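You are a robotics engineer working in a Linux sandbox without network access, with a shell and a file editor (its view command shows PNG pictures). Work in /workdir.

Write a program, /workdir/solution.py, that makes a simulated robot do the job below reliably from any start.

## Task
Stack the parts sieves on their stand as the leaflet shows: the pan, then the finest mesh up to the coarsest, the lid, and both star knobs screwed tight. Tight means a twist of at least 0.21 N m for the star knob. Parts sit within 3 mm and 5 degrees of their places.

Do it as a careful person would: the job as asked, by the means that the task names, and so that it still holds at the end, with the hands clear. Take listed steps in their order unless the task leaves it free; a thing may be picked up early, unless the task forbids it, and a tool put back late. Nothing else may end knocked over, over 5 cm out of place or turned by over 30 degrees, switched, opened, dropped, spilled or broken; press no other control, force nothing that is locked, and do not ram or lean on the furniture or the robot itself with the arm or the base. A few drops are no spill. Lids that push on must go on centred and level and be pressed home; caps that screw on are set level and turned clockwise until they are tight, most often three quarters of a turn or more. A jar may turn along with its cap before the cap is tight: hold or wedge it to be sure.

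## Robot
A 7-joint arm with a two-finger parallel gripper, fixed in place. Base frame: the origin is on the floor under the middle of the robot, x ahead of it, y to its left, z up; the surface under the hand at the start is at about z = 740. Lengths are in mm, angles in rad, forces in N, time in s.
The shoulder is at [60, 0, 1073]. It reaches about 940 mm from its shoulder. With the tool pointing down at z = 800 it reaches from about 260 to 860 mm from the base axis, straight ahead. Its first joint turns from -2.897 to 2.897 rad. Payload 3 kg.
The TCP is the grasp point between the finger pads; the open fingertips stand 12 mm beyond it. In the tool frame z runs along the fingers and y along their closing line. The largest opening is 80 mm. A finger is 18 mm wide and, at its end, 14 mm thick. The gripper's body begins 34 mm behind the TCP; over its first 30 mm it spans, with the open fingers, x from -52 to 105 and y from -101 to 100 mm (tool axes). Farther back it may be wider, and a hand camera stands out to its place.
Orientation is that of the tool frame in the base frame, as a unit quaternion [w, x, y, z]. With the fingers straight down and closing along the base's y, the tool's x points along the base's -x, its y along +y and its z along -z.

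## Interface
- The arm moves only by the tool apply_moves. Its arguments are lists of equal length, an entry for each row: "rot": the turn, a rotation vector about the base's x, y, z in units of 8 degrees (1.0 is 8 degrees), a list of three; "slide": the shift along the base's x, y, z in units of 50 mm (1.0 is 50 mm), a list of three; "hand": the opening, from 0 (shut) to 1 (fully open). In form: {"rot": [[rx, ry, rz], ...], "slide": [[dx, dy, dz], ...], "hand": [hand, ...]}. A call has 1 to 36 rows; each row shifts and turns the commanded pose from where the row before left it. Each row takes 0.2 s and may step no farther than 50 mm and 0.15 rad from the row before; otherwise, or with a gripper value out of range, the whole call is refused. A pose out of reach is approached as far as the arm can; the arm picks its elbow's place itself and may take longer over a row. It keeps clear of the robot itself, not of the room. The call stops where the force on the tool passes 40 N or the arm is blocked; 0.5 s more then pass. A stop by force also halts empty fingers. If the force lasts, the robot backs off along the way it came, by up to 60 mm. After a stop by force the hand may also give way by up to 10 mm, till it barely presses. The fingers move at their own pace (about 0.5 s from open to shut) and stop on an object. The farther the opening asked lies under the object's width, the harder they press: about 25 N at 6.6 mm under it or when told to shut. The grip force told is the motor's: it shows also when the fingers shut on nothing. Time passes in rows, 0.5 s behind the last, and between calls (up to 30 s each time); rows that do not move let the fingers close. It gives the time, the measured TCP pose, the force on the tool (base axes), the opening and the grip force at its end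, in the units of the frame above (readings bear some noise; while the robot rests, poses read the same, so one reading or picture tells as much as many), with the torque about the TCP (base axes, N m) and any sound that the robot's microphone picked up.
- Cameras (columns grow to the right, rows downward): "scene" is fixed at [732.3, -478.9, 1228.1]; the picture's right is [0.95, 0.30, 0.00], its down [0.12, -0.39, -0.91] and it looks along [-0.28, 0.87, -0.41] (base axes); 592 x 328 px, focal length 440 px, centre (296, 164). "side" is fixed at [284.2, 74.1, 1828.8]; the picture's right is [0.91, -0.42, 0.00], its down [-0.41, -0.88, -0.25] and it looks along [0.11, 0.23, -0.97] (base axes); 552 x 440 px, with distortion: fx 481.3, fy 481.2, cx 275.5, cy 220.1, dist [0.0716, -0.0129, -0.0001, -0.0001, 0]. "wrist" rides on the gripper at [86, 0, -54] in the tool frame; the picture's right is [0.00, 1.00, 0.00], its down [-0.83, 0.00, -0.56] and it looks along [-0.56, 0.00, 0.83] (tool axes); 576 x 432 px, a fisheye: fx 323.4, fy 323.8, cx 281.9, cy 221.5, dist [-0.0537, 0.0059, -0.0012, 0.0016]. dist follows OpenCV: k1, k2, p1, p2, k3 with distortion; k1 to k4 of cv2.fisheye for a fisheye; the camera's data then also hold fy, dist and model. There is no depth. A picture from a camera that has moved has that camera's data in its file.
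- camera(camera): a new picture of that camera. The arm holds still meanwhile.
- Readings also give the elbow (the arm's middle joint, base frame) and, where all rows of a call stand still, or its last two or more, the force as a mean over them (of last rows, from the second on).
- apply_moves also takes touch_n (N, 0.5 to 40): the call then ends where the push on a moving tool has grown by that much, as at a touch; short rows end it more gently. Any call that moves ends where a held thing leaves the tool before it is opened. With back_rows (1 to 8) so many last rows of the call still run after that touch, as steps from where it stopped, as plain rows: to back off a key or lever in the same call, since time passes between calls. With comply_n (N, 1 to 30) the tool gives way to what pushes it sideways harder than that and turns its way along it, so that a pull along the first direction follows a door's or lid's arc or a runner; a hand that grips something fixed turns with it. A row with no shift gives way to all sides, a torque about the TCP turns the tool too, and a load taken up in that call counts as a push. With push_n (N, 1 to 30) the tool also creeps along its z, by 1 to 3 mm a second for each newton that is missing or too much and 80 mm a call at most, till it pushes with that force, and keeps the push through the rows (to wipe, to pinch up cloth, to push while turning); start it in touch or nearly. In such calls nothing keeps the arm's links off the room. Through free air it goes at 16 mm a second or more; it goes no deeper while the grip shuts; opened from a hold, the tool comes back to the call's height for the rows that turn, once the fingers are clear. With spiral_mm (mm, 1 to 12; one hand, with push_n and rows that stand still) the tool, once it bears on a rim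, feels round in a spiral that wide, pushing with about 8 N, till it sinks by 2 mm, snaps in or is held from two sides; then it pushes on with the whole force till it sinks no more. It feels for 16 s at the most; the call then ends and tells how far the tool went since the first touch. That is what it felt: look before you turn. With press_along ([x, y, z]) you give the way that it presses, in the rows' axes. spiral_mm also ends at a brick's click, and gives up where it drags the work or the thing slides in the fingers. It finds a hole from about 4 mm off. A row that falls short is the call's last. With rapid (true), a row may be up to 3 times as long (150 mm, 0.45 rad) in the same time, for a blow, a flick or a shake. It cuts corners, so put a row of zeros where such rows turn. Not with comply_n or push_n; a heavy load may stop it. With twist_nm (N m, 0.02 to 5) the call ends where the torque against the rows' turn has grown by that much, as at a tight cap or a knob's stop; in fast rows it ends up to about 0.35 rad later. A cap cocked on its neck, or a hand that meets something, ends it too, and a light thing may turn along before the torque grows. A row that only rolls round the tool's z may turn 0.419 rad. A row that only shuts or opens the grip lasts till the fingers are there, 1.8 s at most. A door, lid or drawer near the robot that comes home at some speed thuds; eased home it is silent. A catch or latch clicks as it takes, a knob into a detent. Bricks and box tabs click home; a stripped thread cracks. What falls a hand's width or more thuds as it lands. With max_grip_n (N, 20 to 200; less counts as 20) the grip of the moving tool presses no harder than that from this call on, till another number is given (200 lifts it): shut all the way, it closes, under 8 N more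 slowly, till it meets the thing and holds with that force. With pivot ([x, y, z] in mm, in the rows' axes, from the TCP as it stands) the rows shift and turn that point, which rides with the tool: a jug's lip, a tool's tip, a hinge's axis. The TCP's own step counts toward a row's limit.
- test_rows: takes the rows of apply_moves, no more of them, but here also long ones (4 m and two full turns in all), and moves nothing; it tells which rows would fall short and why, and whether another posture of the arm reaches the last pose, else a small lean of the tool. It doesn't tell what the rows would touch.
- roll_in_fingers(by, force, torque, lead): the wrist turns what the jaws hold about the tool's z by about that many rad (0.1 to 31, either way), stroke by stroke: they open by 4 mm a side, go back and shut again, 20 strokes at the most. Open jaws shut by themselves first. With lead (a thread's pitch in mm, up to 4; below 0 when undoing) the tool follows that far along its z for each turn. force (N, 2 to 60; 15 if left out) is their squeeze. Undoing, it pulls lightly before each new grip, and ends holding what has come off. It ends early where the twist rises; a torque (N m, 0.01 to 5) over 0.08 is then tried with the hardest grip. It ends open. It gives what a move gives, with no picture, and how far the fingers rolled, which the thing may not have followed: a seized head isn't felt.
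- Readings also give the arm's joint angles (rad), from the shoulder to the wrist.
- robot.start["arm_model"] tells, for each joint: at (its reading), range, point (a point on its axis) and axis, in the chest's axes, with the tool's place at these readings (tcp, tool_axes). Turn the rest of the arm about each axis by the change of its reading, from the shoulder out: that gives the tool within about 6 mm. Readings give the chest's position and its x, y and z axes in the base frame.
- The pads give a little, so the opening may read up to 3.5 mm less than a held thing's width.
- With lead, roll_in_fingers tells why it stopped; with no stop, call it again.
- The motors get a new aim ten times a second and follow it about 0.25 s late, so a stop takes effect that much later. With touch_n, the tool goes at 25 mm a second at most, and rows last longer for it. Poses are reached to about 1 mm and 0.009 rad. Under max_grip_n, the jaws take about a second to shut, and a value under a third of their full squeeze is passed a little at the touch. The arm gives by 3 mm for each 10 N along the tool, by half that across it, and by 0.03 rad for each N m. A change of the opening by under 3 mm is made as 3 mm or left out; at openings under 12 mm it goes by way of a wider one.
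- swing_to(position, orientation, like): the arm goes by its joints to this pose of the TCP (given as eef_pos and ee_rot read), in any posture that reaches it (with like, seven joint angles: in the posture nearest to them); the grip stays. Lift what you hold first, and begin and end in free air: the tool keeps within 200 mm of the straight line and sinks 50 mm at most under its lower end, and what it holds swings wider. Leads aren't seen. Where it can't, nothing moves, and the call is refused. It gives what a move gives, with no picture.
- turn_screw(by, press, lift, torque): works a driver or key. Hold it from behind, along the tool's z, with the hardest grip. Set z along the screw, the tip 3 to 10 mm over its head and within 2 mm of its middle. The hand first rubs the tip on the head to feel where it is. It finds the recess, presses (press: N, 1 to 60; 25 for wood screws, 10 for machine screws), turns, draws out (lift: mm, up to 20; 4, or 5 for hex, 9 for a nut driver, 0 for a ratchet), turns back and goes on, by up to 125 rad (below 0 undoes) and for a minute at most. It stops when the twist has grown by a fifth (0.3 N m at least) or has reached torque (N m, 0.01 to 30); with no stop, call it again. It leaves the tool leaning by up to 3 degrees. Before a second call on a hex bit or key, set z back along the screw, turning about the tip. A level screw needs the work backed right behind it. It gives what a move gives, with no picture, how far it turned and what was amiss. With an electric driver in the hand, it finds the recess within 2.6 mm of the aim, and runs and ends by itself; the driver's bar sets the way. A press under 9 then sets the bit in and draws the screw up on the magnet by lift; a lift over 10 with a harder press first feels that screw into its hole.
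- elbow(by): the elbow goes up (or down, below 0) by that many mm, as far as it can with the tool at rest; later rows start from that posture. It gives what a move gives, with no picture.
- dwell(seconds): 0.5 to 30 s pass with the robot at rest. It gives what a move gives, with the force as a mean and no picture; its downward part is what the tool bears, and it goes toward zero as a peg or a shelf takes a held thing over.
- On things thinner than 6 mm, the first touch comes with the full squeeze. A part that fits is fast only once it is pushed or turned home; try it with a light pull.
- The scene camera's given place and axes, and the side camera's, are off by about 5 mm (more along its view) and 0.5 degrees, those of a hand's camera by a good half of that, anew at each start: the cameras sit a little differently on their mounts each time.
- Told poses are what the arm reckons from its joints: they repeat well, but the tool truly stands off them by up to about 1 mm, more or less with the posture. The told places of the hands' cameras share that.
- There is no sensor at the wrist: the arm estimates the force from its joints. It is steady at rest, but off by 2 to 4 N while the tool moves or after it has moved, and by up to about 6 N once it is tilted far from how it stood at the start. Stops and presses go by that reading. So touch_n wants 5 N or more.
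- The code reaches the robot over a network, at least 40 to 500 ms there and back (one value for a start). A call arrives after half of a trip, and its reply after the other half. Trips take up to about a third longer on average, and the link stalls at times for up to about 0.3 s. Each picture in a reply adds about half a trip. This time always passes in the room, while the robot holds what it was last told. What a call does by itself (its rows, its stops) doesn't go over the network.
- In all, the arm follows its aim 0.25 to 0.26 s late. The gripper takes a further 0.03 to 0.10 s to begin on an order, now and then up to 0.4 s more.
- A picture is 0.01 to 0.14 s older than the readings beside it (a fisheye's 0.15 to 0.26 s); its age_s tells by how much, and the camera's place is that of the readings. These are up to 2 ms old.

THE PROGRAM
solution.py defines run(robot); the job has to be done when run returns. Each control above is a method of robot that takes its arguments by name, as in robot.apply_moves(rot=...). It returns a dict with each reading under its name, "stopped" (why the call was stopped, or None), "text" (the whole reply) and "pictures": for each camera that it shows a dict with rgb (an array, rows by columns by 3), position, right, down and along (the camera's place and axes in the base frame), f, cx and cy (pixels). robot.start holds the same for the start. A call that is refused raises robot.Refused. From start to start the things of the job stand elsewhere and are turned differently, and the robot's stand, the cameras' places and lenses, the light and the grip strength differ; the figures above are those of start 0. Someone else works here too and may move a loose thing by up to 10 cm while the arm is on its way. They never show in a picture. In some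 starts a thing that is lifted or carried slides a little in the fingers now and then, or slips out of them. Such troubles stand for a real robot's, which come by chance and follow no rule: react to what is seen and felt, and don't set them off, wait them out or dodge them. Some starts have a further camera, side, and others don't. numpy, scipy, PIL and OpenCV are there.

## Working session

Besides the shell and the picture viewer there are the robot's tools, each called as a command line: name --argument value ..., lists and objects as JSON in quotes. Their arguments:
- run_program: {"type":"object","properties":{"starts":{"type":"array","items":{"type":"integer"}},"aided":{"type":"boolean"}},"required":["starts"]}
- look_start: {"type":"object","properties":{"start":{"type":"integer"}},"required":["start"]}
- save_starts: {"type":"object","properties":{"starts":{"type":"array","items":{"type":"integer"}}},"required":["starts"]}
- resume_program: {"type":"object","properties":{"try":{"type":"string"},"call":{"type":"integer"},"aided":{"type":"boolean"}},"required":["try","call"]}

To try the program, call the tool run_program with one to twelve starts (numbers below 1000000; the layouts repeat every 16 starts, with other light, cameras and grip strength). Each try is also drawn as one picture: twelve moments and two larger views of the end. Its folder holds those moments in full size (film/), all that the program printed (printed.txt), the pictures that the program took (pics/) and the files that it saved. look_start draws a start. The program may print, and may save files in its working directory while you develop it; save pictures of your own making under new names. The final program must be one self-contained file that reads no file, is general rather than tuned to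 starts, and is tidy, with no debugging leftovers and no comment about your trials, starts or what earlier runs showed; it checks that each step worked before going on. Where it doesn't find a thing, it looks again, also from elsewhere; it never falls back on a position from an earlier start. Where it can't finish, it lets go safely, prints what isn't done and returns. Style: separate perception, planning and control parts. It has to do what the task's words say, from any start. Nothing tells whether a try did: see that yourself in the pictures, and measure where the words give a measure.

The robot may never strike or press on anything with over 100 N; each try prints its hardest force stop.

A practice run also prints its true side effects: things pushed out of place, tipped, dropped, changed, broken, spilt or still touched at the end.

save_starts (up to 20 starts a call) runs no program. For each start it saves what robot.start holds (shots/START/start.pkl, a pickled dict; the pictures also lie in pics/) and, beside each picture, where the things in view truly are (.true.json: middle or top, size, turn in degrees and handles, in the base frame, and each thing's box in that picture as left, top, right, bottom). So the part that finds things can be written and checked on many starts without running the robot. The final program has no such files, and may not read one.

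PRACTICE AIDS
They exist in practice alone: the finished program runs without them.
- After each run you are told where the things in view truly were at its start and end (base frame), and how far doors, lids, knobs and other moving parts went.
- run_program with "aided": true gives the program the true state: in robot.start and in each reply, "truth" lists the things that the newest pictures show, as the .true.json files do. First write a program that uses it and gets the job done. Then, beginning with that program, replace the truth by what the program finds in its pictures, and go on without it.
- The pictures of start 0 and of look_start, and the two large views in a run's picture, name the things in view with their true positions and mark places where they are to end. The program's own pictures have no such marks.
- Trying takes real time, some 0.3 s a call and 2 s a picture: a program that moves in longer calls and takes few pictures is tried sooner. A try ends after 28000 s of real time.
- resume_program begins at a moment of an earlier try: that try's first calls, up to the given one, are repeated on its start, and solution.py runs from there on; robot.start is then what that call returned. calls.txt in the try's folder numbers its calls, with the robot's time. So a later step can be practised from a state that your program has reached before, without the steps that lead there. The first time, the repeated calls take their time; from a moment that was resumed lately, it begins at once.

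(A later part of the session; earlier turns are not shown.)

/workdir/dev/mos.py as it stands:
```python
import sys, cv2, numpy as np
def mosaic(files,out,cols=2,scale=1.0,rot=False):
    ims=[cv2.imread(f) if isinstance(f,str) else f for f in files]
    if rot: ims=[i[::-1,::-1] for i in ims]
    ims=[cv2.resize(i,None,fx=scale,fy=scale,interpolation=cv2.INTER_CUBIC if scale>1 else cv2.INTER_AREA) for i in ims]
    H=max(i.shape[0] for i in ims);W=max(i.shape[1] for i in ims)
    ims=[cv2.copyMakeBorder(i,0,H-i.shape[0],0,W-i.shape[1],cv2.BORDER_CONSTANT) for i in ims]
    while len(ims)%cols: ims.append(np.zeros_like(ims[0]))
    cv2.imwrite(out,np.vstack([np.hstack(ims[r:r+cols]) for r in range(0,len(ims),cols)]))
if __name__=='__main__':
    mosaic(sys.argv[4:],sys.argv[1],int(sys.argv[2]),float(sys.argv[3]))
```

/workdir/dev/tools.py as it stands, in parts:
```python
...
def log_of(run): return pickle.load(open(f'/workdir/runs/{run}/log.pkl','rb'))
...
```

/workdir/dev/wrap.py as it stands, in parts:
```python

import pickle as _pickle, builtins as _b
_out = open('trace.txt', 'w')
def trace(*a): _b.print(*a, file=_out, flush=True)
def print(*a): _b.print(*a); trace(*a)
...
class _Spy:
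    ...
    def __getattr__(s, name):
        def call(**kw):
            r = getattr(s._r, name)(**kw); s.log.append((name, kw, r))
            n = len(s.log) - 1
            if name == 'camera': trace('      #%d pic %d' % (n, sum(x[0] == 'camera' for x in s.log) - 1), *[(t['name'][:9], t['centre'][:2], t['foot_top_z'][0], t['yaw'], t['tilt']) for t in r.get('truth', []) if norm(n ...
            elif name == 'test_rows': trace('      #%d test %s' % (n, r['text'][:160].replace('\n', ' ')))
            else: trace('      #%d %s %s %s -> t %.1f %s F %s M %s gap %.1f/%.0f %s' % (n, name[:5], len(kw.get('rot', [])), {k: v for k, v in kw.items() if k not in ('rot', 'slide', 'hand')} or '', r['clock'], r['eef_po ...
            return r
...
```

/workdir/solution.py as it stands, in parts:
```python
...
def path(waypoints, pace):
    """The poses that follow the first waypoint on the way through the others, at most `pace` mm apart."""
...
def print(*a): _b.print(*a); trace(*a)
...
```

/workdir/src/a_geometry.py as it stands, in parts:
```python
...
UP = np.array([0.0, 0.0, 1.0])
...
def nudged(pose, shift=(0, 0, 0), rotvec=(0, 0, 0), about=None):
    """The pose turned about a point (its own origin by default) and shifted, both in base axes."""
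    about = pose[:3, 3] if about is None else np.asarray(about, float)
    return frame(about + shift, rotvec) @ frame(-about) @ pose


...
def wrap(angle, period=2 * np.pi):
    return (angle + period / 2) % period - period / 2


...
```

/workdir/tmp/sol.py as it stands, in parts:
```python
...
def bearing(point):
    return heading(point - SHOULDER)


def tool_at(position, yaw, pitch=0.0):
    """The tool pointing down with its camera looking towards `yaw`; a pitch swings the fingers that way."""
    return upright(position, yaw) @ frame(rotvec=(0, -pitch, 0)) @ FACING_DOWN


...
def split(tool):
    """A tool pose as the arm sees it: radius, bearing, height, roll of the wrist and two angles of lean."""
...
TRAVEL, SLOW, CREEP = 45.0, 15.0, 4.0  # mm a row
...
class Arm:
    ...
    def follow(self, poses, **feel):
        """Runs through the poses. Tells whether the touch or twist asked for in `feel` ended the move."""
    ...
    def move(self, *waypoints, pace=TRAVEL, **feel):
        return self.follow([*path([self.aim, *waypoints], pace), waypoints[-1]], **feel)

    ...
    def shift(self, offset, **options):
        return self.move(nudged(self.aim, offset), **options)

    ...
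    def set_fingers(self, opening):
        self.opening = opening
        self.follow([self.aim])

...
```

```bash
cd /workdir; sed -n '34,$p' runs/020_start1/trace.txt | grep -v "test every" | sed 's/ M \[[^]]*\]//; s/stopped in row//' | cut -c1-190
```

```text
      #26 apply 21  -> t 39.9 [646.7, 265.0, 841.0] F [-1.0, -0.3, -1.1] gap 29.7/0  
      #27 pic 8 ('grey catc', [699.0, 252.0], 740.0, 146.0, 0) ('green med', [584.0, 139.0], 740.0, -167.0, 0)
    see pan 0.91/160 p [699.42 252.15 740.  ] yaw 0.0 tilt [0. 0.]
      #28 apply 5  -> t 42.1 [647.4, 266.6, 804.6] F [0.4, -0.6, 0.5] gap 29.7/0  
      #29 apply 10 {'touch_n': 8} -> t 44.8 [647.9, 267.0, 770.1] F [-2.3, 0.2, 2.0] gap 29.7/0  
      #30 apply 1  -> t 45.9 [648.0, 267.0, 770.4] F [-2.2, 0.0, 2.7] gap 4.2/45  
      #31 apply 5  -> t 47.5 [647.8, 266.8, 825.5] F [-1.2, -0.8, 0.4] gap 4.2/45  
      #32 pic 9 ('grey catc', [699.0, 253.0], 794.0, 147.0, 1) ('green med', [584.0, 139.0], 740.0, -167.0, 0)
    held pan 0.87/117 p [-0.23  0.26 -0.16] yaw 0.0 tilt [ 0.52 -0.41]
      #34 apply 22  -> t 53.7 [394.2, 372.2, 803.0] F [-0.7, -0.5, -0.3] gap 4.2/45  
      #35 pic 10 ('grey catc', [435.0, 406.0], 773.0, -159.0, 0) ('sieve sta', [435.0, 407.0], 740.0, -45.0, 0)
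    held pan 0.89/130 p [-0.11  0.13 -0.12] yaw 0.0 tilt [ 0.23 -0.15]
      #36 apply 2  -> t 55.6 [393.9, 372.1, 803.5] F [-1.3, 0.2, -0.3] gap 4.2/45  
      #37 apply 8 {'touch_n': 7} -> t 57.9 [393.6, 372.1, 783.9] F [-0.8, 1.7, -0.1] gap 4.2/45  8: the force on the tool changed by as much as was aske 
    depth [0.18 0.06 0.74]
      #38 pic 11 ('grey catc', [434.0, 407.0], 754.0, -158.0, 0) ('sieve sta', [435.0, 407.0], 740.0, -45.0, 0)
    held pan 0.90/133 p [0.07 0.11 0.04] yaw 0.0 tilt [-0.09 -0.19]
    offset pan [-0.24  0.54  0.67] 0.29114150011156653
      #39 apply 1  -> t 59.5 [393.6, 372.1, 783.9] F [-0.9, 1.8, -0.9] gap 20.2/0  
      #40 apply 6  -> t 61.3 [392.9, 371.4, 854.3] F [-1.5, -0.4, -1.0] gap 20.2/0  
      #41 pic 12 ('grey catc', [434.0, 407.0], 754.0, -158.0, 0) ('sieve sta', [435.0, 407.0], 740.0, -45.0, 0)
    see pan 0.92/174 p [434.41 407.4  754.03] yaw 55.1 tilt [ 0.06 -0.43]
    offset pan [0.01 0.93 0.33] 0.4339897078158781
      #43 apply 18  -> t 66.5 [42.8, 653.0, 840.0] F [-0.9, -1.1, 1.7] gap 30.2/0  
      #44 pic 13 ('yellow fi', [81.0, 692.0], 740.0, -40.0, 0)
    see fine sieve 0.90/171 p [ 81.54 692.62 740.  ] yaw 0.0 tilt [0. 0.]
      #45 apply 5  -> t 68.8 [43.1, 654.4, 804.6] F [0.7, -0.3, 1.8] gap 30.2/0  
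      #46 apply 10 {'touch_n': 8} -> t 71.4 [43.4, 654.7, 769.4] F [-1.7, -0.7, 0.9] gap 30.2/0  
      #47 apply 1  -> t 72.5 [42.9, 654.7, 769.6] F [-1.4, -0.9, -0.1] gap 3.6/45  
      #48 apply 5  -> t 74.2 [43.7, 654.3, 824.9] F [-1.4, -0.6, 1.3] gap 3.6/45  
      #49 pic 14 ('yellow fi', [81.0, 692.0], 795.0, -39.0, 0)
    held fine sieve 0.87/129 p [-0.47  0.01  0.44] yaw -0.0 tilt [0.38 0.36]
      #51 apply 20  -> t 80.7 [393.2, 371.1, 834.8] F [-1.3, -1.4, 0.0] gap 3.6/45  
      #52 pic 15 ('grey catc', [434.0, 407.0], 754.0, -158.0, 0) ('yellow fi', [434.0, 406.0], 805.0, -44.0, 0) ('sieve sta', [435.0, 407.0], 740.0, -45.0, 0)
    held fine sieve 0.88/127 p [-0.1  -0.05  0.2 ] yaw 0.0 tilt [ 0.15 -0.09]
      #53 apply 2  -> t 82.7 [393.5, 372.2, 834.5] F [-1.5, -1.4, -0.3] gap 3.6/45  
      #54 apply 7 {'touch_n': 7} -> t 84.8 [394.3, 372.5, 815.5] F [-0.5, -1.1, 1.2] gap 3.6/44  7: the force on the tool changed by as much as was aske 
    depth [0.71 0.77 0.97]
      #55 pic 16 ('grey catc', [435.0, 407.0], 754.0, -158.0, 0) ('yellow fi', [435.0, 408.0], 786.0, -44.0, 0) ('sieve sta', [435.0, 407.0], 740.0, -45.0, 0)
    held fine sieve 0.88/127 p [-0.    0.14 -0.04] yaw 0.0 tilt [ 0.04 -0.11]
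    offset fine sieve [0.43 1.12 0.78] 0.25384912443670316
      #56 apply 1  -> t 86.4 [394.3, 372.5, 815.4] F [-0.2, -0.9, 0.4] gap 19.6/0  
      #57 apply 6  -> t 88.3 [393.9, 372.2, 885.3] F [-1.2, 0.2, 0.3] gap 19.6/0  
      #58 pic 17 ('yellow fi', [435.0, 408.0], 786.0, -44.0, 0) ('sieve sta', [435.0, 407.0], 740.0, -45.0, 0)
    see fine sieve 0.91/175 p [435.07 408.17 786.23] yaw -4.7 tilt [ 0.17 -0.25]
    offset fine sieve [0.16 1.24 0.53] 0.2989300886417374
      #60 apply 14  -> t 92.8 [537.9, 165.9, 840.0] F [-0.3, -0.8, 1.7] gap 29.7/0  
      #61 pic 18 ('green med', [584.0, 139.0], 740.0, -167.0, 0)
    see medium sieve 0.90/173 p [584.89 139.58 740.  ] yaw 0.0 tilt [0. 0.]
      #62 apply 5  -> t 94.9 [537.9, 166.0, 804.2] F [-0.8, -1.0, 0.3] gap 29.7/0  
      #63 apply 10 {'touch_n': 8} -> t 97.6 [538.4, 166.5, 769.7] F [-2.2, -0.2, 0.1] gap 29.7/0  
      #64 apply 1  -> t 98.7 [538.4, 166.6, 769.6] F [-2.2, -0.2, 0.1] gap 3.4/46  
      #65 apply 5  -> t 100.3 [537.9, 166.1, 824.9] F [-2.8, -2.7, -1.2] gap 3.4/45  
      #66 pic 19 ('green med', [585.0, 140.0], 795.0, -166.0, 0)
    held medium sieve 0.88/130 p [-0.11  0.39  0.22] yaw 0.0 tilt [0.51 0.  ]
      #68 apply 24  -> t 107.1 [396.8, 368.8, 867.0] F [-1.6, 0.8, -0.3] gap 3.4/45  
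      #69 pic 20 ('grey catc', [435.0, 407.0], 754.0, -158.0, 0) ('yellow fi', [435.0, 408.0], 786.0, -44.0, 0) ('green med', [435.0, 407.0], 837.0, -92.0, 0) ('sieve sta', [435.0, 407.0], 7
    held medium sieve 0.85/129 p [-0.1   0.18 -0.01] yaw 0.0 tilt [ 0.18 -0.24]
      #70 apply 2  -> t 109.3 [397.3, 368.7, 866.7] F [-1.2, 1.0, 1.0] gap 3.4/45  
      #71 apply 7 {'touch_n': 7} -> t 111.3 [397.2, 369.5, 847.8] F [-1.2, -0.6, 2.7] gap 3.4/45  7: the force on the tool changed by as much as was aske 
    depth [0.03 0.63 0.98]
      #72 pic 21 ('grey catc', [435.0, 407.0], 754.0, -158.0, 0) ('yellow fi', [435.0, 407.0], 786.0, -44.0, 0) ('green med', [435.0, 408.0], 818.0, -91.0, 0) ('sieve sta', [435.0, 407.0], 7
    held medium sieve 0.86/130 p [-0.62 -0.31  0.22] yaw 0.0 tilt [0.18 0.15]
    offset medium sieve [0.1  0.09 1.3 ] 0.2642127300762637
      #73 apply 1  -> t 113.0 [397.1, 369.5, 847.8] F [-0.7, -0.3, 1.5] gap 19.3/0  
      #74 apply 6  -> t 114.8 [396.0, 368.2, 917.4] F [-1.2, 1.1, -0.5] gap 19.3/0  
      #75 pic 22 ('green med', [435.0, 408.0], 818.0, -91.0, 0) ('sieve sta', [435.0, 407.0], 740.0, -45.0, 0)
    see medium sieve 0.89/174 p [434.94 407.75 818.34] yaw 75.0 tilt [-0.18 -0.08]
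    offset medium sieve [0.14 0.52 0.64] 0.19339898752192258
      #77 apply 9  -> t 118.4 [189.5, 460.4, 840.3] F [-2.4, 0.0, 1.4] gap 30.5/0  
      #78 pic 23 ('red coars', [236.0, 489.0], 740.0, 28.0, 0)
    see coarse sieve 0.89/172 p [236.59 489.15 740.  ] yaw -0.0 tilt [0. 0.]
      #79 apply 5  -> t 120.8 [189.5, 461.1, 804.5] F [-1.3, -0.7, 0.5] gap 30.5/0  
      #80 apply 10 {'touch_n': 8} -> t 123.4 [189.5, 461.2, 769.3] F [-3.0, -1.3, 1.5] gap 30.5/0  
      #81 apply 1  -> t 124.5 [189.5, 461.3, 769.5] F [-2.9, -1.1, 1.8] gap 4.2/45  
      #82 apply 5  -> t 126.2 [189.9, 461.4, 824.9] F [-0.6, 1.4, -0.6] gap 4.2/44  
      #83 pic 24 ('red coars', [236.0, 488.0], 795.0, 28.0, 0)
    held coarse sieve 0.88/132 p [-0.33 -0.04  0.34] yaw 0.0 tilt [0.66 0.17]
      #85 apply 16  -> t 131.0 [396.8, 368.0, 898.8] F [0.3, -1.2, 0.5] gap 4.2/45  
      #86 pic 25 ('yellow fi', [435.0, 407.0], 786.0, -44.0, 0) ('green med', [435.0, 408.0], 818.0, -91.0, 0) ('red coars', [435.0, 406.0], 869.0, 43.0, 0) ('sieve sta', [435.0, 407.0], 740
    held coarse sieve 0.86/130 p [ 0.   -0.04  0.15] yaw 0.0 tilt [ 0.03 -0.1 ]
      #87 apply 2  -> t 133.3 [396.1, 368.9, 898.1] F [0.7, -1.6, 0.1] gap 4.2/45  
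      #88 apply 7 {'touch_n': 7} -> t 135.4 [396.6, 369.7, 879.5] F [-2.6, -0.3, 1.0] gap 4.2/45  7: the force on the tool changed by as much as was aske 
    depth [0.08 0.43 0.89]
      #89 pic 26 ('grey catc', [435.0, 407.0], 754.0, -158.0, 0) ('yellow fi', [435.0, 407.0], 786.0, -44.0, 0) ('green med', [435.0, 408.0], 818.0, -91.0, 0) ('red coars', [434.0, 408.0], 8
    held coarse sieve 0.88/132 p [-0.1   0.08 -0.17] yaw 0.0 tilt [0.12 0.11]
    offset coarse sieve [-0.14  0.48  0.58] 0.3026251792148991
      #90 apply 1  -> t 137.1 [396.6, 369.7, 879.4] F [-2.4, -0.1, 0.1] gap 20.2/0  
      #91 apply 6  -> t 139.0 [396.1, 369.6, 949.0] F [-3.1, -0.1, 1.5] gap 20.2/0  
      #92 pic 27 ('red coars', [434.0, 408.0], 850.0, 43.0, 0)
    see coarse sieve 0.91/172 p [434.63 407.76 850.03] yaw 15.0 tilt [-0.21 -0.15]
    offset coarse sieve [-0.39  1.07  0.33] 0.2593798765545506
      #94 apply 16  -> t 144.0 [330.8, 661.3, 843.9] F [-1.6, -0.2, -0.9] gap 48.2/0  
      #95 pic 28 ('blue siev', [331.0, 660.0], 740.0, -43.0, 0)
    see lid 0.92/205 p [331.13 660.7  740.  ] yaw 136.9 tilt [0. 0.]
      #96 apply 5  -> t 146.4 [330.9, 661.1, 808.5] F [-0.7, -0.3, 1.3] gap 48.2/0  
      #97 apply 10 {'touch_n': 8} -> t 149.1 [331.1, 660.9, 773.5] F [-1.7, -0.1, 0.6] gap 48.2/0  
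      #98 apply 1  -> t 150.7 [331.1, 660.6, 773.5] F [-2.6, -0.2, 0.3] gap 21.3/45  
      #99 apply 4  -> t 152.1 [331.0, 661.3, 804.5] F [-2.4, 0.1, -1.4] gap 21.3/44  
      #100 pic 29 ('blue siev', [330.0, 660.0], 773.0, -43.0, 0)
    held lid 0.94/228 p [-0.39  0.85  3.01] yaw 0.0 tilt [-0.33  0.59]
      #102 apply 13  -> t 156.6 [435.9, 407.6, 956.8] F [0.3, -0.5, -0.8] gap 21.3/45  
      #103 pic 30 ('red coars', [434.0, 408.0], 850.0, 43.0, 0) ('blue siev', [435.0, 407.0], 924.0, -45.0, 1)
    held lid 0.93/203 p [0.07 0.05 0.02] yaw -0.0 tilt [-0.    0.01]
      #104 apply 2  -> t 158.8 [435.7, 407.9, 956.7] F [0.4, -0.5, -0.7] gap 21.3/45  
      #105 apply 14 {'touch_n': 7} -> t 162.2 [435.6, 407.8, 913.7] F [-1.1, -0.5, -0.3] gap 21.3/44  14: the force on the tool changed by as much as was ask 
    depth [-0.05  0.34  1.05]
      #106 pic 31 ('yellow fi', [435.0, 407.0], 786.0, -44.0, 0) ('green med', [435.0, 408.0], 818.0, -91.0, 0) ('red coars', [434.0, 408.0], 850.0, 43.0, 0) ('blue siev', [435.0, 407.0], 88
    held lid 0.90/208 p [ 0.01 -0.12  0.05] yaw -0.2 tilt [0.11 0.36]
    offset lid [0.24 0.83 1.09] 1.1792175026012606
      #107 apply 1  -> t 163.9 [435.6, 407.7, 913.7] F [-1.3, -0.6, -1.1] gap 37.2/0  
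      #108 apply 6  -> t 165.8 [435.4, 407.8, 984.1] F [-1.1, -0.1, 1.4] gap 37.2/0  
      #109 pic 32 ('red coars', [436.0, 407.0], 850.0, 43.0, 0) ('blue siev', [436.0, 407.0], 882.0, -45.0, 0)
    see lid 0.92/191 p [436.21 406.65 882.65] yaw 135.2 tilt [-0.11 -0.47]
    offset lid [0.9  0.38 0.95] 0.48151939759221063
      #111 apply 31  -> t 174.6 [555.3, 453.2, 827.9] F [-2.0, 0.1, -0.2] gap 46.2/0  
      #112 pic 33 ('star knob', [616.0, 373.0], 740.0, -15.0, 0) ('star knob', [547.0, 443.0], 740.0, 165.0, 0) ('leaflet', [719.0, 534.0], 740.0, -52.0, 0)
    see first knob 0.66/92 p [546.35 443.08 740.  ] yaw 43.1 tilt [0. 0.]
      #113 apply 5  -> t 176.7 [550.6, 447.7, 792.8] F [-1.9, 0.0, -0.4] gap 46.2/0  
      #114 apply 10 {'touch_n': 8} -> t 179.4 [546.7, 443.4, 758.5] F [-2.2, 0.5, 0.5] gap 46.2/0  
      #115 apply 1  -> t 181.0 [546.7, 443.4, 758.7] F [-2.3, 0.5, 0.5] gap 28.3/45  
      #116 apply 4  -> t 182.4 [546.0, 443.2, 789.7] F [-1.6, 0.0, 0.2] gap 28.3/45  
      #117 pic 34 ('star knob', [616.0, 373.0], 740.0, -15.0, 0) ('star knob', [546.0, 444.0], 771.0, 165.0, 0) ('leaflet', [719.0, 534.0], 740.0, -52.0, 0)
    held first knob 0.76/106 p [0.27 0.22 0.75] yaw 1.4 tilt [-1.11  0.28]
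      #119 apply 8  -> t 185.4 [490.5, 351.2, 947.3] F [-1.5, 0.0, -1.3] gap 28.3/45  
      #120 pic 35 ('red coars', [436.0, 407.0], 850.0, 43.0, 0) ('blue siev', [436.0, 407.0], 882.0, -45.0, 0) ('star knob', [490.0, 351.0], 928.0, 165.0, 1)
    held first knob 0.78/129 p [ 0.21 -0.05  0.14] yaw -1.0 tilt [0.18 0.11]
      #121 apply 3  -> t 187.9 [488.9, 352.3, 947.7] F [-1.3, 0.9, -1.0] gap 28.3/45  
      #122 apply 8 {'touch_n': 5} -> t 190.0 [489.3, 351.9, 927.2] F [-2.2, -0.3, -0.6] gap 28.3/45  7: the force on the tool changed by as much as was aske 
    depth [ 0.04  0.74 -0.37]
      #123 apply 29 {'push_n': 5, 'twist_nm': 0.2} -> t 196.5 [489.8, 351.8, 926.4] F [1.0, 0.7, 4.1] gap 28.3/45  
      #124 apply 5 {'touch_n': 6} -> t 198.1 [489.8, 351.7, 926.4] F [1.8, 1.0, 0.3] gap 28.3/45  4: the force on the tool changed by as much as was aske 
      #125 apply 1  -> t 199.5 [489.7, 351.7, 926.4] F [-1.4, -0.5, 0.3] gap 44.2/0  
      #126 apply 6  -> t 201.4 [476.1, 355.9, 995.0] F [-0.7, -0.9, -0.3] gap 44.2/0  
      #127 pic 36 ('red coars', [436.0, 407.0], 850.0, 43.0, 0) ('blue siev', [436.0, 407.0], 882.0, -45.0, 0) ('star knob', [489.0, 352.0], 908.0, -77.0, 0)
    see first knob 0.81/95 p [489.43 351.58 907.19] yaw 163.0 tilt [ 2.1  -1.23]
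    offset first knob [ 0.25  0.25 -2.31] 2.433199425361654
      #129 apply 23  -> t 207.7 [487.0, 351.9, 962.3] F [-0.6, 0.0, 0.2] gap 44.2/0  
      #130 apply 5  -> t 209.3 [489.1, 351.3, 922.3] F [-0.9, -0.4, 1.1] gap 44.2/0  
      #131 roll_ 0 {'by': 20.734511513692635, 'force': 20, 'torque': 0.35, 'lead': 1.25} -> t 273.8 [489.2, 352.1, 919.5] F [-1.4, 0.2, 0.1] gap 44.5/0  ['fingers rolled: 19.024', 'strokes: 
      #132 apply 4  -> t 275.3 [488.9, 351.5, 958.7] F [-0.5, 1.0, 0.5] gap 44.5/0  
      #134 apply 20  -> t 280.3 [624.2, 381.2, 827.1] F [-0.9, -1.6, -0.8] gap 44.5/0  
      #135 pic 37 ('yellow fi', [435.0, 407.0], 786.0, -44.0, 0) ('green med', [435.0, 407.0], 818.0, -91.0, 0) ('red coars', [436.0, 406.0], 850.0, 43.0, 0) ('blue siev', [436.0, 407.0], 88
    see second knob 0.82/92 p [616.01 372.24 740.  ] yaw 43.6 tilt [0. 0.]
      #136 apply 5  -> t 282.6 [620.3, 376.4, 792.8] F [-1.9, -0.2, 0.9] gap 44.5/0  
      #137 apply 10 {'touch_n': 8} -> t 285.3 [615.7, 371.8, 758.1] F [-0.9, 0.2, 0.4] gap 44.5/0  
      #138 apply 1  -> t 286.8 [615.7, 371.8, 758.2] F [-0.9, 0.2, 0.4] gap 28.3/45  
      #139 apply 3  -> t 288.1 [615.6, 371.5, 778.5] F [-1.3, 0.4, -1.9] gap 28.3/45  
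      #140 pic 38 ('grey catc', [435.0, 407.0], 754.0, -158.0, 0) ('yellow fi', [435.0, 407.0], 786.0, -44.0, 0) ('green med', [435.0, 407.0], 818.0, -91.0, 0) ('red coars', [436.0, 406.0], 
    held second knob 0.83/111 p [ 1.91 -0.32 -0.07] yaw -1.1 tilt [ 1.33 -0.66]
      #142 apply 36  -> t 297.1 [381.2, 460.8, 948.0] F [-2.5, -0.6, 0.7] gap 28.3/44  
      #143 pic 39 ('red coars', [436.0, 406.0], 850.0, 43.0, 0) ('blue siev', [436.0, 407.0], 882.0, -45.0, 0) ('star knob', [380.0, 460.0], 929.0, 177.0, 2)
    held second knob 0.69/113 p [-0.26 -0.1   0.22] yaw 1.8 tilt [0.25 0.81]
      #144 apply 2  -> t 299.5 [382.1, 462.4, 947.7] F [-1.9, 0.8, 0.8] gap 28.3/45  
      #145 apply 8 {'touch_n': 5} -> t 301.6 [381.6, 462.2, 926.4] F [-5.5, -3.8, -1.0] gap 28.3/45  7: the force on the tool changed by as much as was aske 
    depth [-0.9   0.   -1.85]
      #146 apply 29 {'push_n': 5, 'twist_nm': 0.2} -> t 303.4 [381.9, 461.8, 926.3] F [-1.4, -0.2, -1.0] gap 28.3/45  4: the torque grew by the amount asked; the commanded p 
      #147 apply 5 {'touch_n': 6} -> t 304.8 [381.9, 461.8, 926.3] F [-1.1, 0.0, -1.9] gap 28.3/45  4: the force on the tool changed by as much as was aske 
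      #148 apply 1  -> t 305.8 [381.9, 461.8, 926.3] F [-0.7, 0.3, -0.5] gap 44.2/0  
      #149 apply 6  -> t 307.7 [373.0, 456.4, 995.8] F [-1.6, -0.4, -0.5] gap 44.2/0  
      #150 pic 40 ('blue siev', [436.0, 407.0], 882.0, -45.0, 0) ('star knob', [381.0, 461.0], 908.0, 151.0, 0)
    see second knob 0.84/92 p [379.61 460.84 905.24] yaw -148.4 tilt [-1.41 -1.5 ]
    offset second knob [-1.37 -0.21 -4.26] 2.06090786399545
      #151 apply 15  -> t 312.4 [381.1, 460.8, 920.9] F [0.1, -0.9, -0.8] gap 44.2/0  
      #152 roll_ 0 {'by': 28.274333882308138, 'force': 20, 'torque': 0.35, 'lead': 1.25} -> t 376.8 [380.9, 460.9, 917.1] F [-0.1, -1.7, -0.2] gap 44.2/0  ['fingers rolled: 19.024', 'strokes
      #153 apply 4  -> t 378.2 [380.9, 460.8, 956.3] F [-1.7, -0.3, 0.7] gap 44.2/0  
      #154 apply 30  -> t 384.9 [381.0, 460.5, 916.7] F [-0.5, -0.8, 0.1] gap 47.0/0  
      #155 roll_ 0 {'by': 28.274333882308138, 'force': 20, 'torque': 0.35, 'lead': 1.25} -> t 449.9 [381.2, 460.8, 913.5] F [-1.5, -0.6, 1.7] gap 43.7/0  ['fingers rolled: 19.024', 'strokes:
      #156 apply 4  -> t 451.4 [380.8, 460.6, 953.4] F [-2.9, 1.1, 0.7] gap 43.7/0  
      #157 apply 30  -> t 458.0 [381.4, 461.2, 913.2] F [-0.4, 0.9, 0.6] gap 46.8/0  
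      #158 roll_ 0 {'by': 28.274333882308138, 'force': 20, 'torque': 0.35, 'lead': 1.25} -> t 488.6 [380.4, 461.4, 913.5] F [-2.5, -0.6, 1.8] gap 44.8/0 the twist at the wrist rose to the to
      #159 apply 4  -> t 490.1 [380.0, 460.8, 953.4] F [-2.1, 0.5, 1.7] gap 44.8/0  
      #161 apply 9  -> t 492.7 [489.4, 351.1, 959.0] F [-1.4, -1.3, 0.7] gap 44.8/0  
      #162 apply 4  -> t 494.2 [489.4, 351.3, 918.8] F [-1.7, 0.5, -0.4] gap 44.8/0  
      #163 roll_ 0 {'by': 28.274333882308138, 'force': 20, 'torque': 0.35, 'lead': 1.25} -> t 554.2 [489.1, 351.8, 916.1] F [-0.9, -0.3, 0.0] gap 43.4/0 the twist at the wrist rose to the to
      #164 apply 4  -> t 555.7 [489.1, 351.6, 956.3] F [-1.1, 1.1, 0.6] gap 43.4/0  
      #166 apply 6  -> t 557.7 [380.3, 460.9, 953.7] F [-0.7, -0.1, 1.1] gap 46.5/0  
      #167 apply 4  -> t 559.2 [380.9, 461.1, 913.6] F [-0.1, -2.4, 1.1] gap 46.5/0  
      #168 roll_ 0 {'by': 28.274333882308138, 'force': 20, 'torque': 0.35, 'lead': 1.25} -> t 587.4 [379.7, 461.8, 915.5] F [-0.4, -1.5, 0.2] gap 43.4/0 the twist at the wrist rose to the to
      #169 apply 4  -> t 588.9 [379.4, 462.4, 955.3] F [-1.4, -0.1, -0.5] gap 43.4/0  
      #171 apply 5  -> t 590.7 [489.1, 351.8, 956.2] F [-1.1, -0.5, -0.2] gap 46.5/0  
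      #172 apply 4  -> t 592.2 [489.3, 351.7, 916.5] F [0.1, -0.4, 0.9] gap 46.5/0  
      #173 roll_ 0 {'by': 28.274333882308138, 'force': 20, 'torque': 0.35, 'lead': 1.25} -> t 609.6 [488.0, 352.6, 916.7] F [-1.0, 0.1, 0.1] gap 45.1/0 the twist at the wrist rose to the tor
      #174 apply 4  -> t 611.1 [487.7, 352.3, 956.5] F [-1.5, -0.7, 0.5] gap 45.1/0  
      #176 apply 12  -> t 614.3 [443.7, 410.3, 1126.1] F [-0.8, 0.3, 0.4] gap 45.1/0  
      #177 pic 41
```

View /workdir/runs/020_start1/film.png

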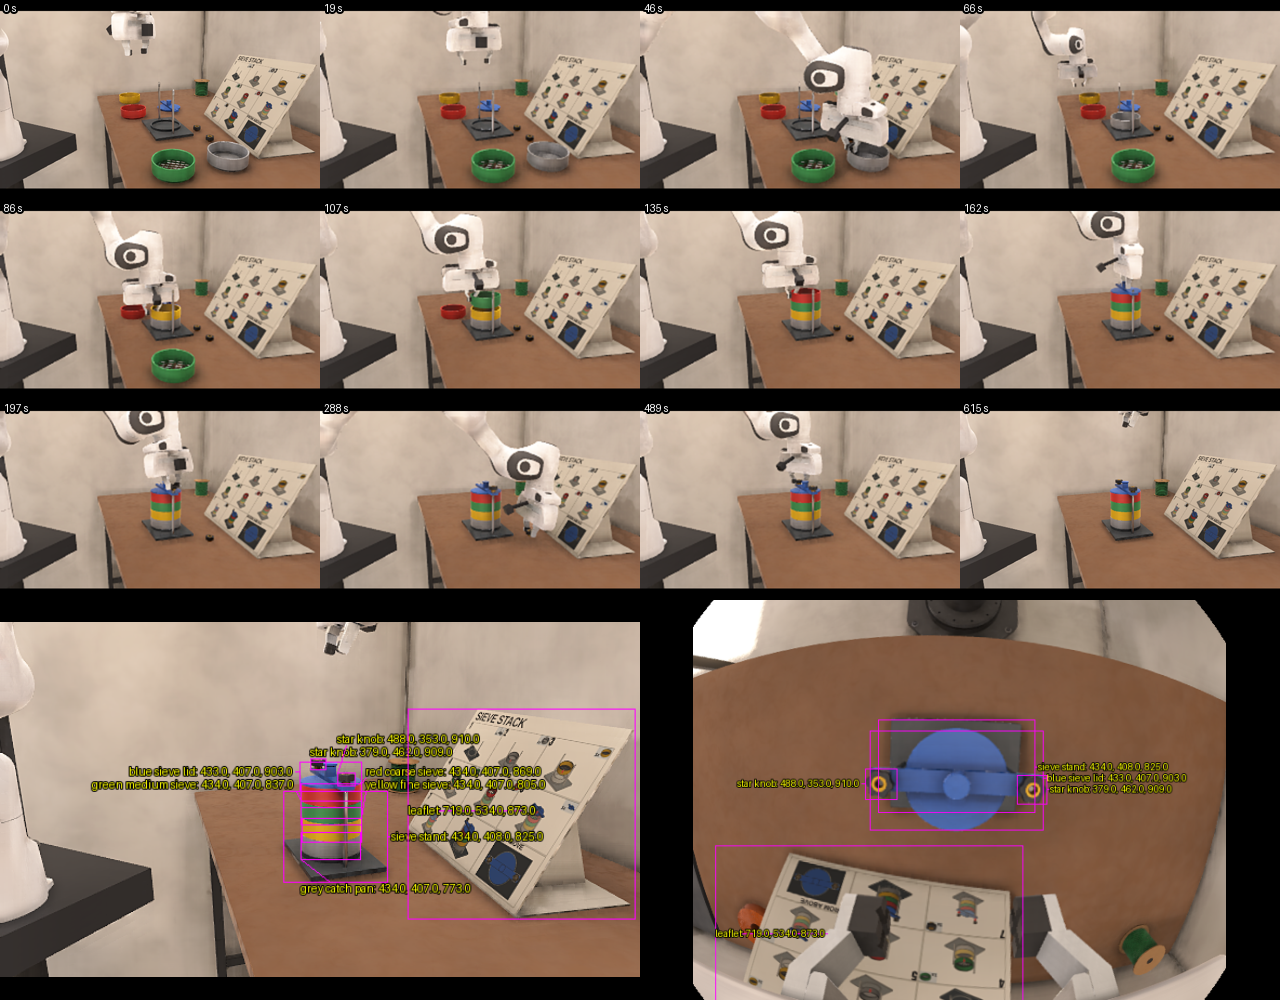

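```bash
cd /workdir; ls -l --time-style=full-iso runs/020_start1 | awk '{print $7,$9}'; ls -l --time-style=full-iso runs/020_start1/pics | awk '{print $7,$9}' | sed -n '2p;$p'; ls -l --time-style=full-iso solution.py; python3 - <<'E'
import sys; sys.path.insert(0,'dev')
from tools import *
L=log_of('020_start1')
for i,(n,kw,r) in enumerate(L):
    if n.startswith('roll') or i in(123,146): print(i,r.get('fingers rolled'),r.get('strokes'),r['moment'],'q7',L[i-1][2].get('joint angles',[0])[-1],r['joint angles'][-1],r['stopped'])
print(L[131][2]['text'])
for t in L[-1][2]['truth']: print(t)
E
```

```text
 
00:00:00.000000000 calls.txt
20:59:17.119882180 film
00:00:00.000000000 film.png
20:58:57.095881336 log.pkl
20:58:56.919642136 pics
20:44:11.319843975 printed.txt
20:44:10.960919179 solution.py
20:58:56.927881329 trace.txt
00:00:00.000000000 000_scene.json
00:00:00.000000000 212_wrist.png
-rw-r--r-- 1 agent agent 52423 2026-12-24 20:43:50.368352090 +0000 solution.py
123 None None [-0.14, 0.17, -0.03] q7 -2.911 1.265 None
131 19.024 7 [-0.07, -0.09, -0.07] q7 -1.518 1.777 None
146 None None [0.04, 0.01, -0.09] q7 -2.855 -2.449 stopped in row 4: the torque grew by the amount asked; the commanded pose is now the measured one
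152 19.024 7 [0.19, 0.05, -0.18] q7 -1.386 1.808 None
155 19.024 7 [0.01, -0.02, -0.01] q7 -1.428 1.808 None
158 5.271 4 [0.08, -0.08, -0.2] q7 -1.424 -0.215 the twist at the wrist rose to the torque asked for
163 12.933 7 [0.01, -0.01, -0.13] q7 -1.482 -1.103 the twist at the wrist rose to the torque asked for
168 3.386 4 [0.09, 0.12, -0.04] q7 -1.389 -1.126 the twist at the wrist rose to the torque asked for
173 1.169 2 [0.0, -0.06, 0.01] q7 -1.436 -1.077 the twist at the wrist rose to the torque asked for
clock: 273.8
eef_pos: [489.2, 352.1, 919.5]
ee_rot: [0.001, 0.513, 0.859, 0.005]
ft_force: [-1.4, 0.2, 0.1]
mean force: [-1.35, 0.2, 0.07]
moment: [-0.07, -0.09, -0.07]
finger_gap: 44.5
grasp_force: 0.0
joint angles: [0.628, 0.229, 0.059, 2.201, -0.019, 0.703, 1.777]
elbow: [180.3, 93.0, 1362.0]
chest position: [0.0, 0.1, 1073.1]
chest axes: [[1.0, 0.0, 0.0], [0.0, 1.0, 0.0], [0.0, 0.0, 1.0]]
fingers rolled: 19.024
strokes: 7
{'name': 'grey catch pan', 'centre': [434.0, 407.0, 773.0], 'size': [112.0, 112.0, 39.0], 'yaw': -155.0, 'tilt': 0, 'foot_top_z': [754.0, 793.0]}
{'name': 'yellow fine sieve', 'centre': [434.0, 407.0, 805.0], 'size': [112.0, 112.0, 39.0], 'yaw': -43.0, 'tilt': 0, 'foot_top_z': [786.0, 825.0]}
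{'name': 'green medium sieve', 'centre': [434.0, 407.0, 837.0], 'size': [112.0, 112.0, 39.0], 'yaw': -92.0, 'tilt': 0, 'foot_top_z': [817.0, 857.0]}
{'name': 'red coarse sieve', 'centre': [434.0, 407.0, 869.0], 'size': [112.0, 112.0, 39.0], 'yaw': 42.0, 'tilt': 0, 'foot_top_z': [849.0, 889.0]}
{'name': 'blue sieve lid', 'centre': [433.0, 407.0, 903.0], 'size': [184.0, 112.0, 43.0], 'yaw': -45.0, 'tilt': 0, 'foot_top_z': [881.0, 925.0]}
{'name': 'star knob', 'centre': [379.0, 462.0, 909.0], 'size': [29.0, 28.0, 18.0], 'yaw': -105.0, 'tilt': 0, 'foot_top_z': [900.0, 918.0]}
{'name': 'star knob', 'centre': [488.0, 353.0, 910.0], 'size': [29.0, 28.0, 18.0], 'yaw': -176.0, 'tilt': 0, 'foot_top_z': [901.0, 919.0]}
{'name': 'sieve stand', 'centre': [434.0, 408.0, 825.0], 'size': [200.0, 140.0, 170.0], 'yaw': -45.0, 'tilt': 0, 'foot_top_z': [740.0, 909.0]}
{'name': 'leaflet', 'centre': [719.0, 534.0, 873.0], 'size': [420.0, 193.0, 265.0], 'yaw': -52.0, 'tilt': 0, 'foot_top_z': [740.0, 1005.0]}
```

```bash
cd /workdir; sed -n '148,151p' runs/020_start1/calls.txt | cut -c1-150; for d in runs/018_*; do stat -c '%y' $d/printed.txt $d/log.pkl | cut -c12-19 | paste - -; done | head -5
python3 - <<'E'
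p='/workdir/dev/wrap.py'; s=open(p).read()
s=s.replace("import pickle as _pickle,","import time as _time, pickle as _pickle,")
s=s.replace("def trace(*a): _b.print(*a, file=_out, flush=True)","_t0 = _time.time()\ndef trace(*a): _b.print('%4.0f' % (_time.time() - _t0), *a, file=_out, flush=True)")
s=s.replace("'      #%d","'#%d").replace("r['text'][:160].replace('\\n', ' ')))","r['text'][:160].replace('\\n', ' '))) if 'would fall short' in r else 0")
open(p,'w').write(s)
E
cat > dev/ex15.py <<'E'


def run(robot):
    arm = Arm.__new__(Arm); arm.robot, arm.reading = robot, robot.start; arm.aim, arm.opening = arm.pose, 44
    def truth(xy):
        r = robot.camera(camera='wrist')
        trace([(t['name'][:9], t['centre'], t['yaw'], t['tilt']) for t in r['truth'] if t['name'][:4] in ('star', 'blue') or 'stand' in t['name']])
        return min((t for t in r['truth'] if 'knob' in t['name']), key=lambda t: norm(np.subtract(t['centre'][:2], xy)))
    def spin(angle, rate, **kw):
        n = int(np.ceil(abs(angle) / rate)); a = arm.aim
        return arm.follow([nudged(a, rotvec=angle * k / n * UP) for k in range(1, n + 1)], **kw)
    def roll(): return split(arm.aim)[3]
    def goto(xy):
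        arm.move(tool_at((*arm.aim[:2, 3], 985), bearing(arm.aim[:3, 3]) + roll())); 
        p = np.array([*xy, 985.]); arm.move(tool_at(p, bearing(p) + radians(170))); t = truth(xy)
        yaw = bearing(p) + radians(165); yaw += wrap(radians(t['yaw']) - yaw, np.pi / 3)
        p[2] = t['foot_top_z'][0] + 15; arm.move(tool_at(p + 30 * UP, yaw), tool_at(p, yaw), pace=SLOW)
    def regrip(drop):
        arm.set_fingers(42); back = (radians(196) - roll()) // (np.pi / 3) * np.pi / 3
        spin(back, 0.41); arm.shift(-drop * UP); arm.set_fingers(0)
    A, B = (489.3, 351.7), (381.0, 461.0)
    goto(B); arm.set_fingers(0)
    for k in range(5):
        trace('FAST', spin(radians(-104) - roll(), 0.41, twist_nm=0.2), np.degrees(roll())); regrip(1.04)
    arm.set_fingers(44); goto(A); arm.set_fingers(0)
    trace('FAST', spin(radians(-104) - roll(), 0.41, twist_nm=0.2)); arm.set_fingers(44)
    for xy, step, top in ((B, 0.3, 0.25), (A, 0.3, 0.45), (B, 0.1, 0.45), (A, 0.05, 0.45)):
        goto(xy); arm.set_fingers(0); total = 0; m0 = arm.reading['moment'][2]; trace('KNOB', xy, m0)
        while total < 10:
            if roll() < radians(-90): regrip(1)
            spin(-step, 0.15); total += step; m = arm.reading['moment'][2]; trace('STEP %.2f %.2f' % (total, m))
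            if m - m0 > top: break
        arm.set_fingers(44)
    robot.dwell(seconds=30)
    for xy in (B, A):
        goto(xy); arm.set_fingers(0); a = roll(); trace('PROOF', spin(-1.5, 0.05, twist_nm=0.35), np.degrees(a - roll())); arm.set_fingers(44)
    goto(B)
E
dev/mk dev/ex15.py
```

```text
148 305.8 s apply_moves
149 307.7 s apply_moves
150 307.9 s camera
151 312.4 s apply_moves
20:24:07	20:24:28
20:23:31	20:23:52
20:23:49	20:24:14
20:24:04	20:24:26
20:23:47	20:24:15
```

resume_program --try "020_start1" --call 149 --aided true

```text
start 1: the program ran to its end; ended at 638 s after 238 calls; force stops 0; side effects: none; picture: runs/021_start1/film.png
truly, at the start (base frame, mm): grey catch pan middle [699.0, 252.0, 759.0], turned 146.0 degrees; yellow fine sieve middle [81.0, 692.0, 759.0], turned -40.0 degrees; green medium sieve middle [584.0, 139.0, 759.0], turned -167.0 degrees; red coarse sieve middle [236.0, 489.0, 759.0], turned 28.0 degrees; blue sieve lid middle [331.0, 660.0, 761.0], turned -43.0 degrees; star knob middle [616.0, 373.0, 749.0], turned -15.0 degrees; star knob middle [547.0, 443.0, 749.0], turned 165.0 degrees; sieve stand middle [435.0, 407.0, 825.0], turned -45.0 degrees
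truly, at the end (base frame, mm): grey catch pan middle [434.0, 407.0, 773.0], turned -158.0 degrees; yellow fine sieve middle [435.0, 407.0, 805.0], turned -44.0 degrees; green medium sieve middle [435.0, 406.0, 837.0], turned -91.0 degrees; red coarse sieve middle [436.0, 406.0, 869.0], turned 43.0 degrees; blue sieve lid middle [435.0, 406.0, 903.0], turned -45.0 degrees; star knob middle [380.0, 461.0, 910.0], turned 126.0 degrees; star knob middle [488.0, 352.0, 910.0], turned 107.0 degrees; sieve stand middle [434.0, 407.0, 825.0], turned -45.0 degrees; leaflet middle [719.0, 534.0, 873.0], turned -52.0 degrees
```

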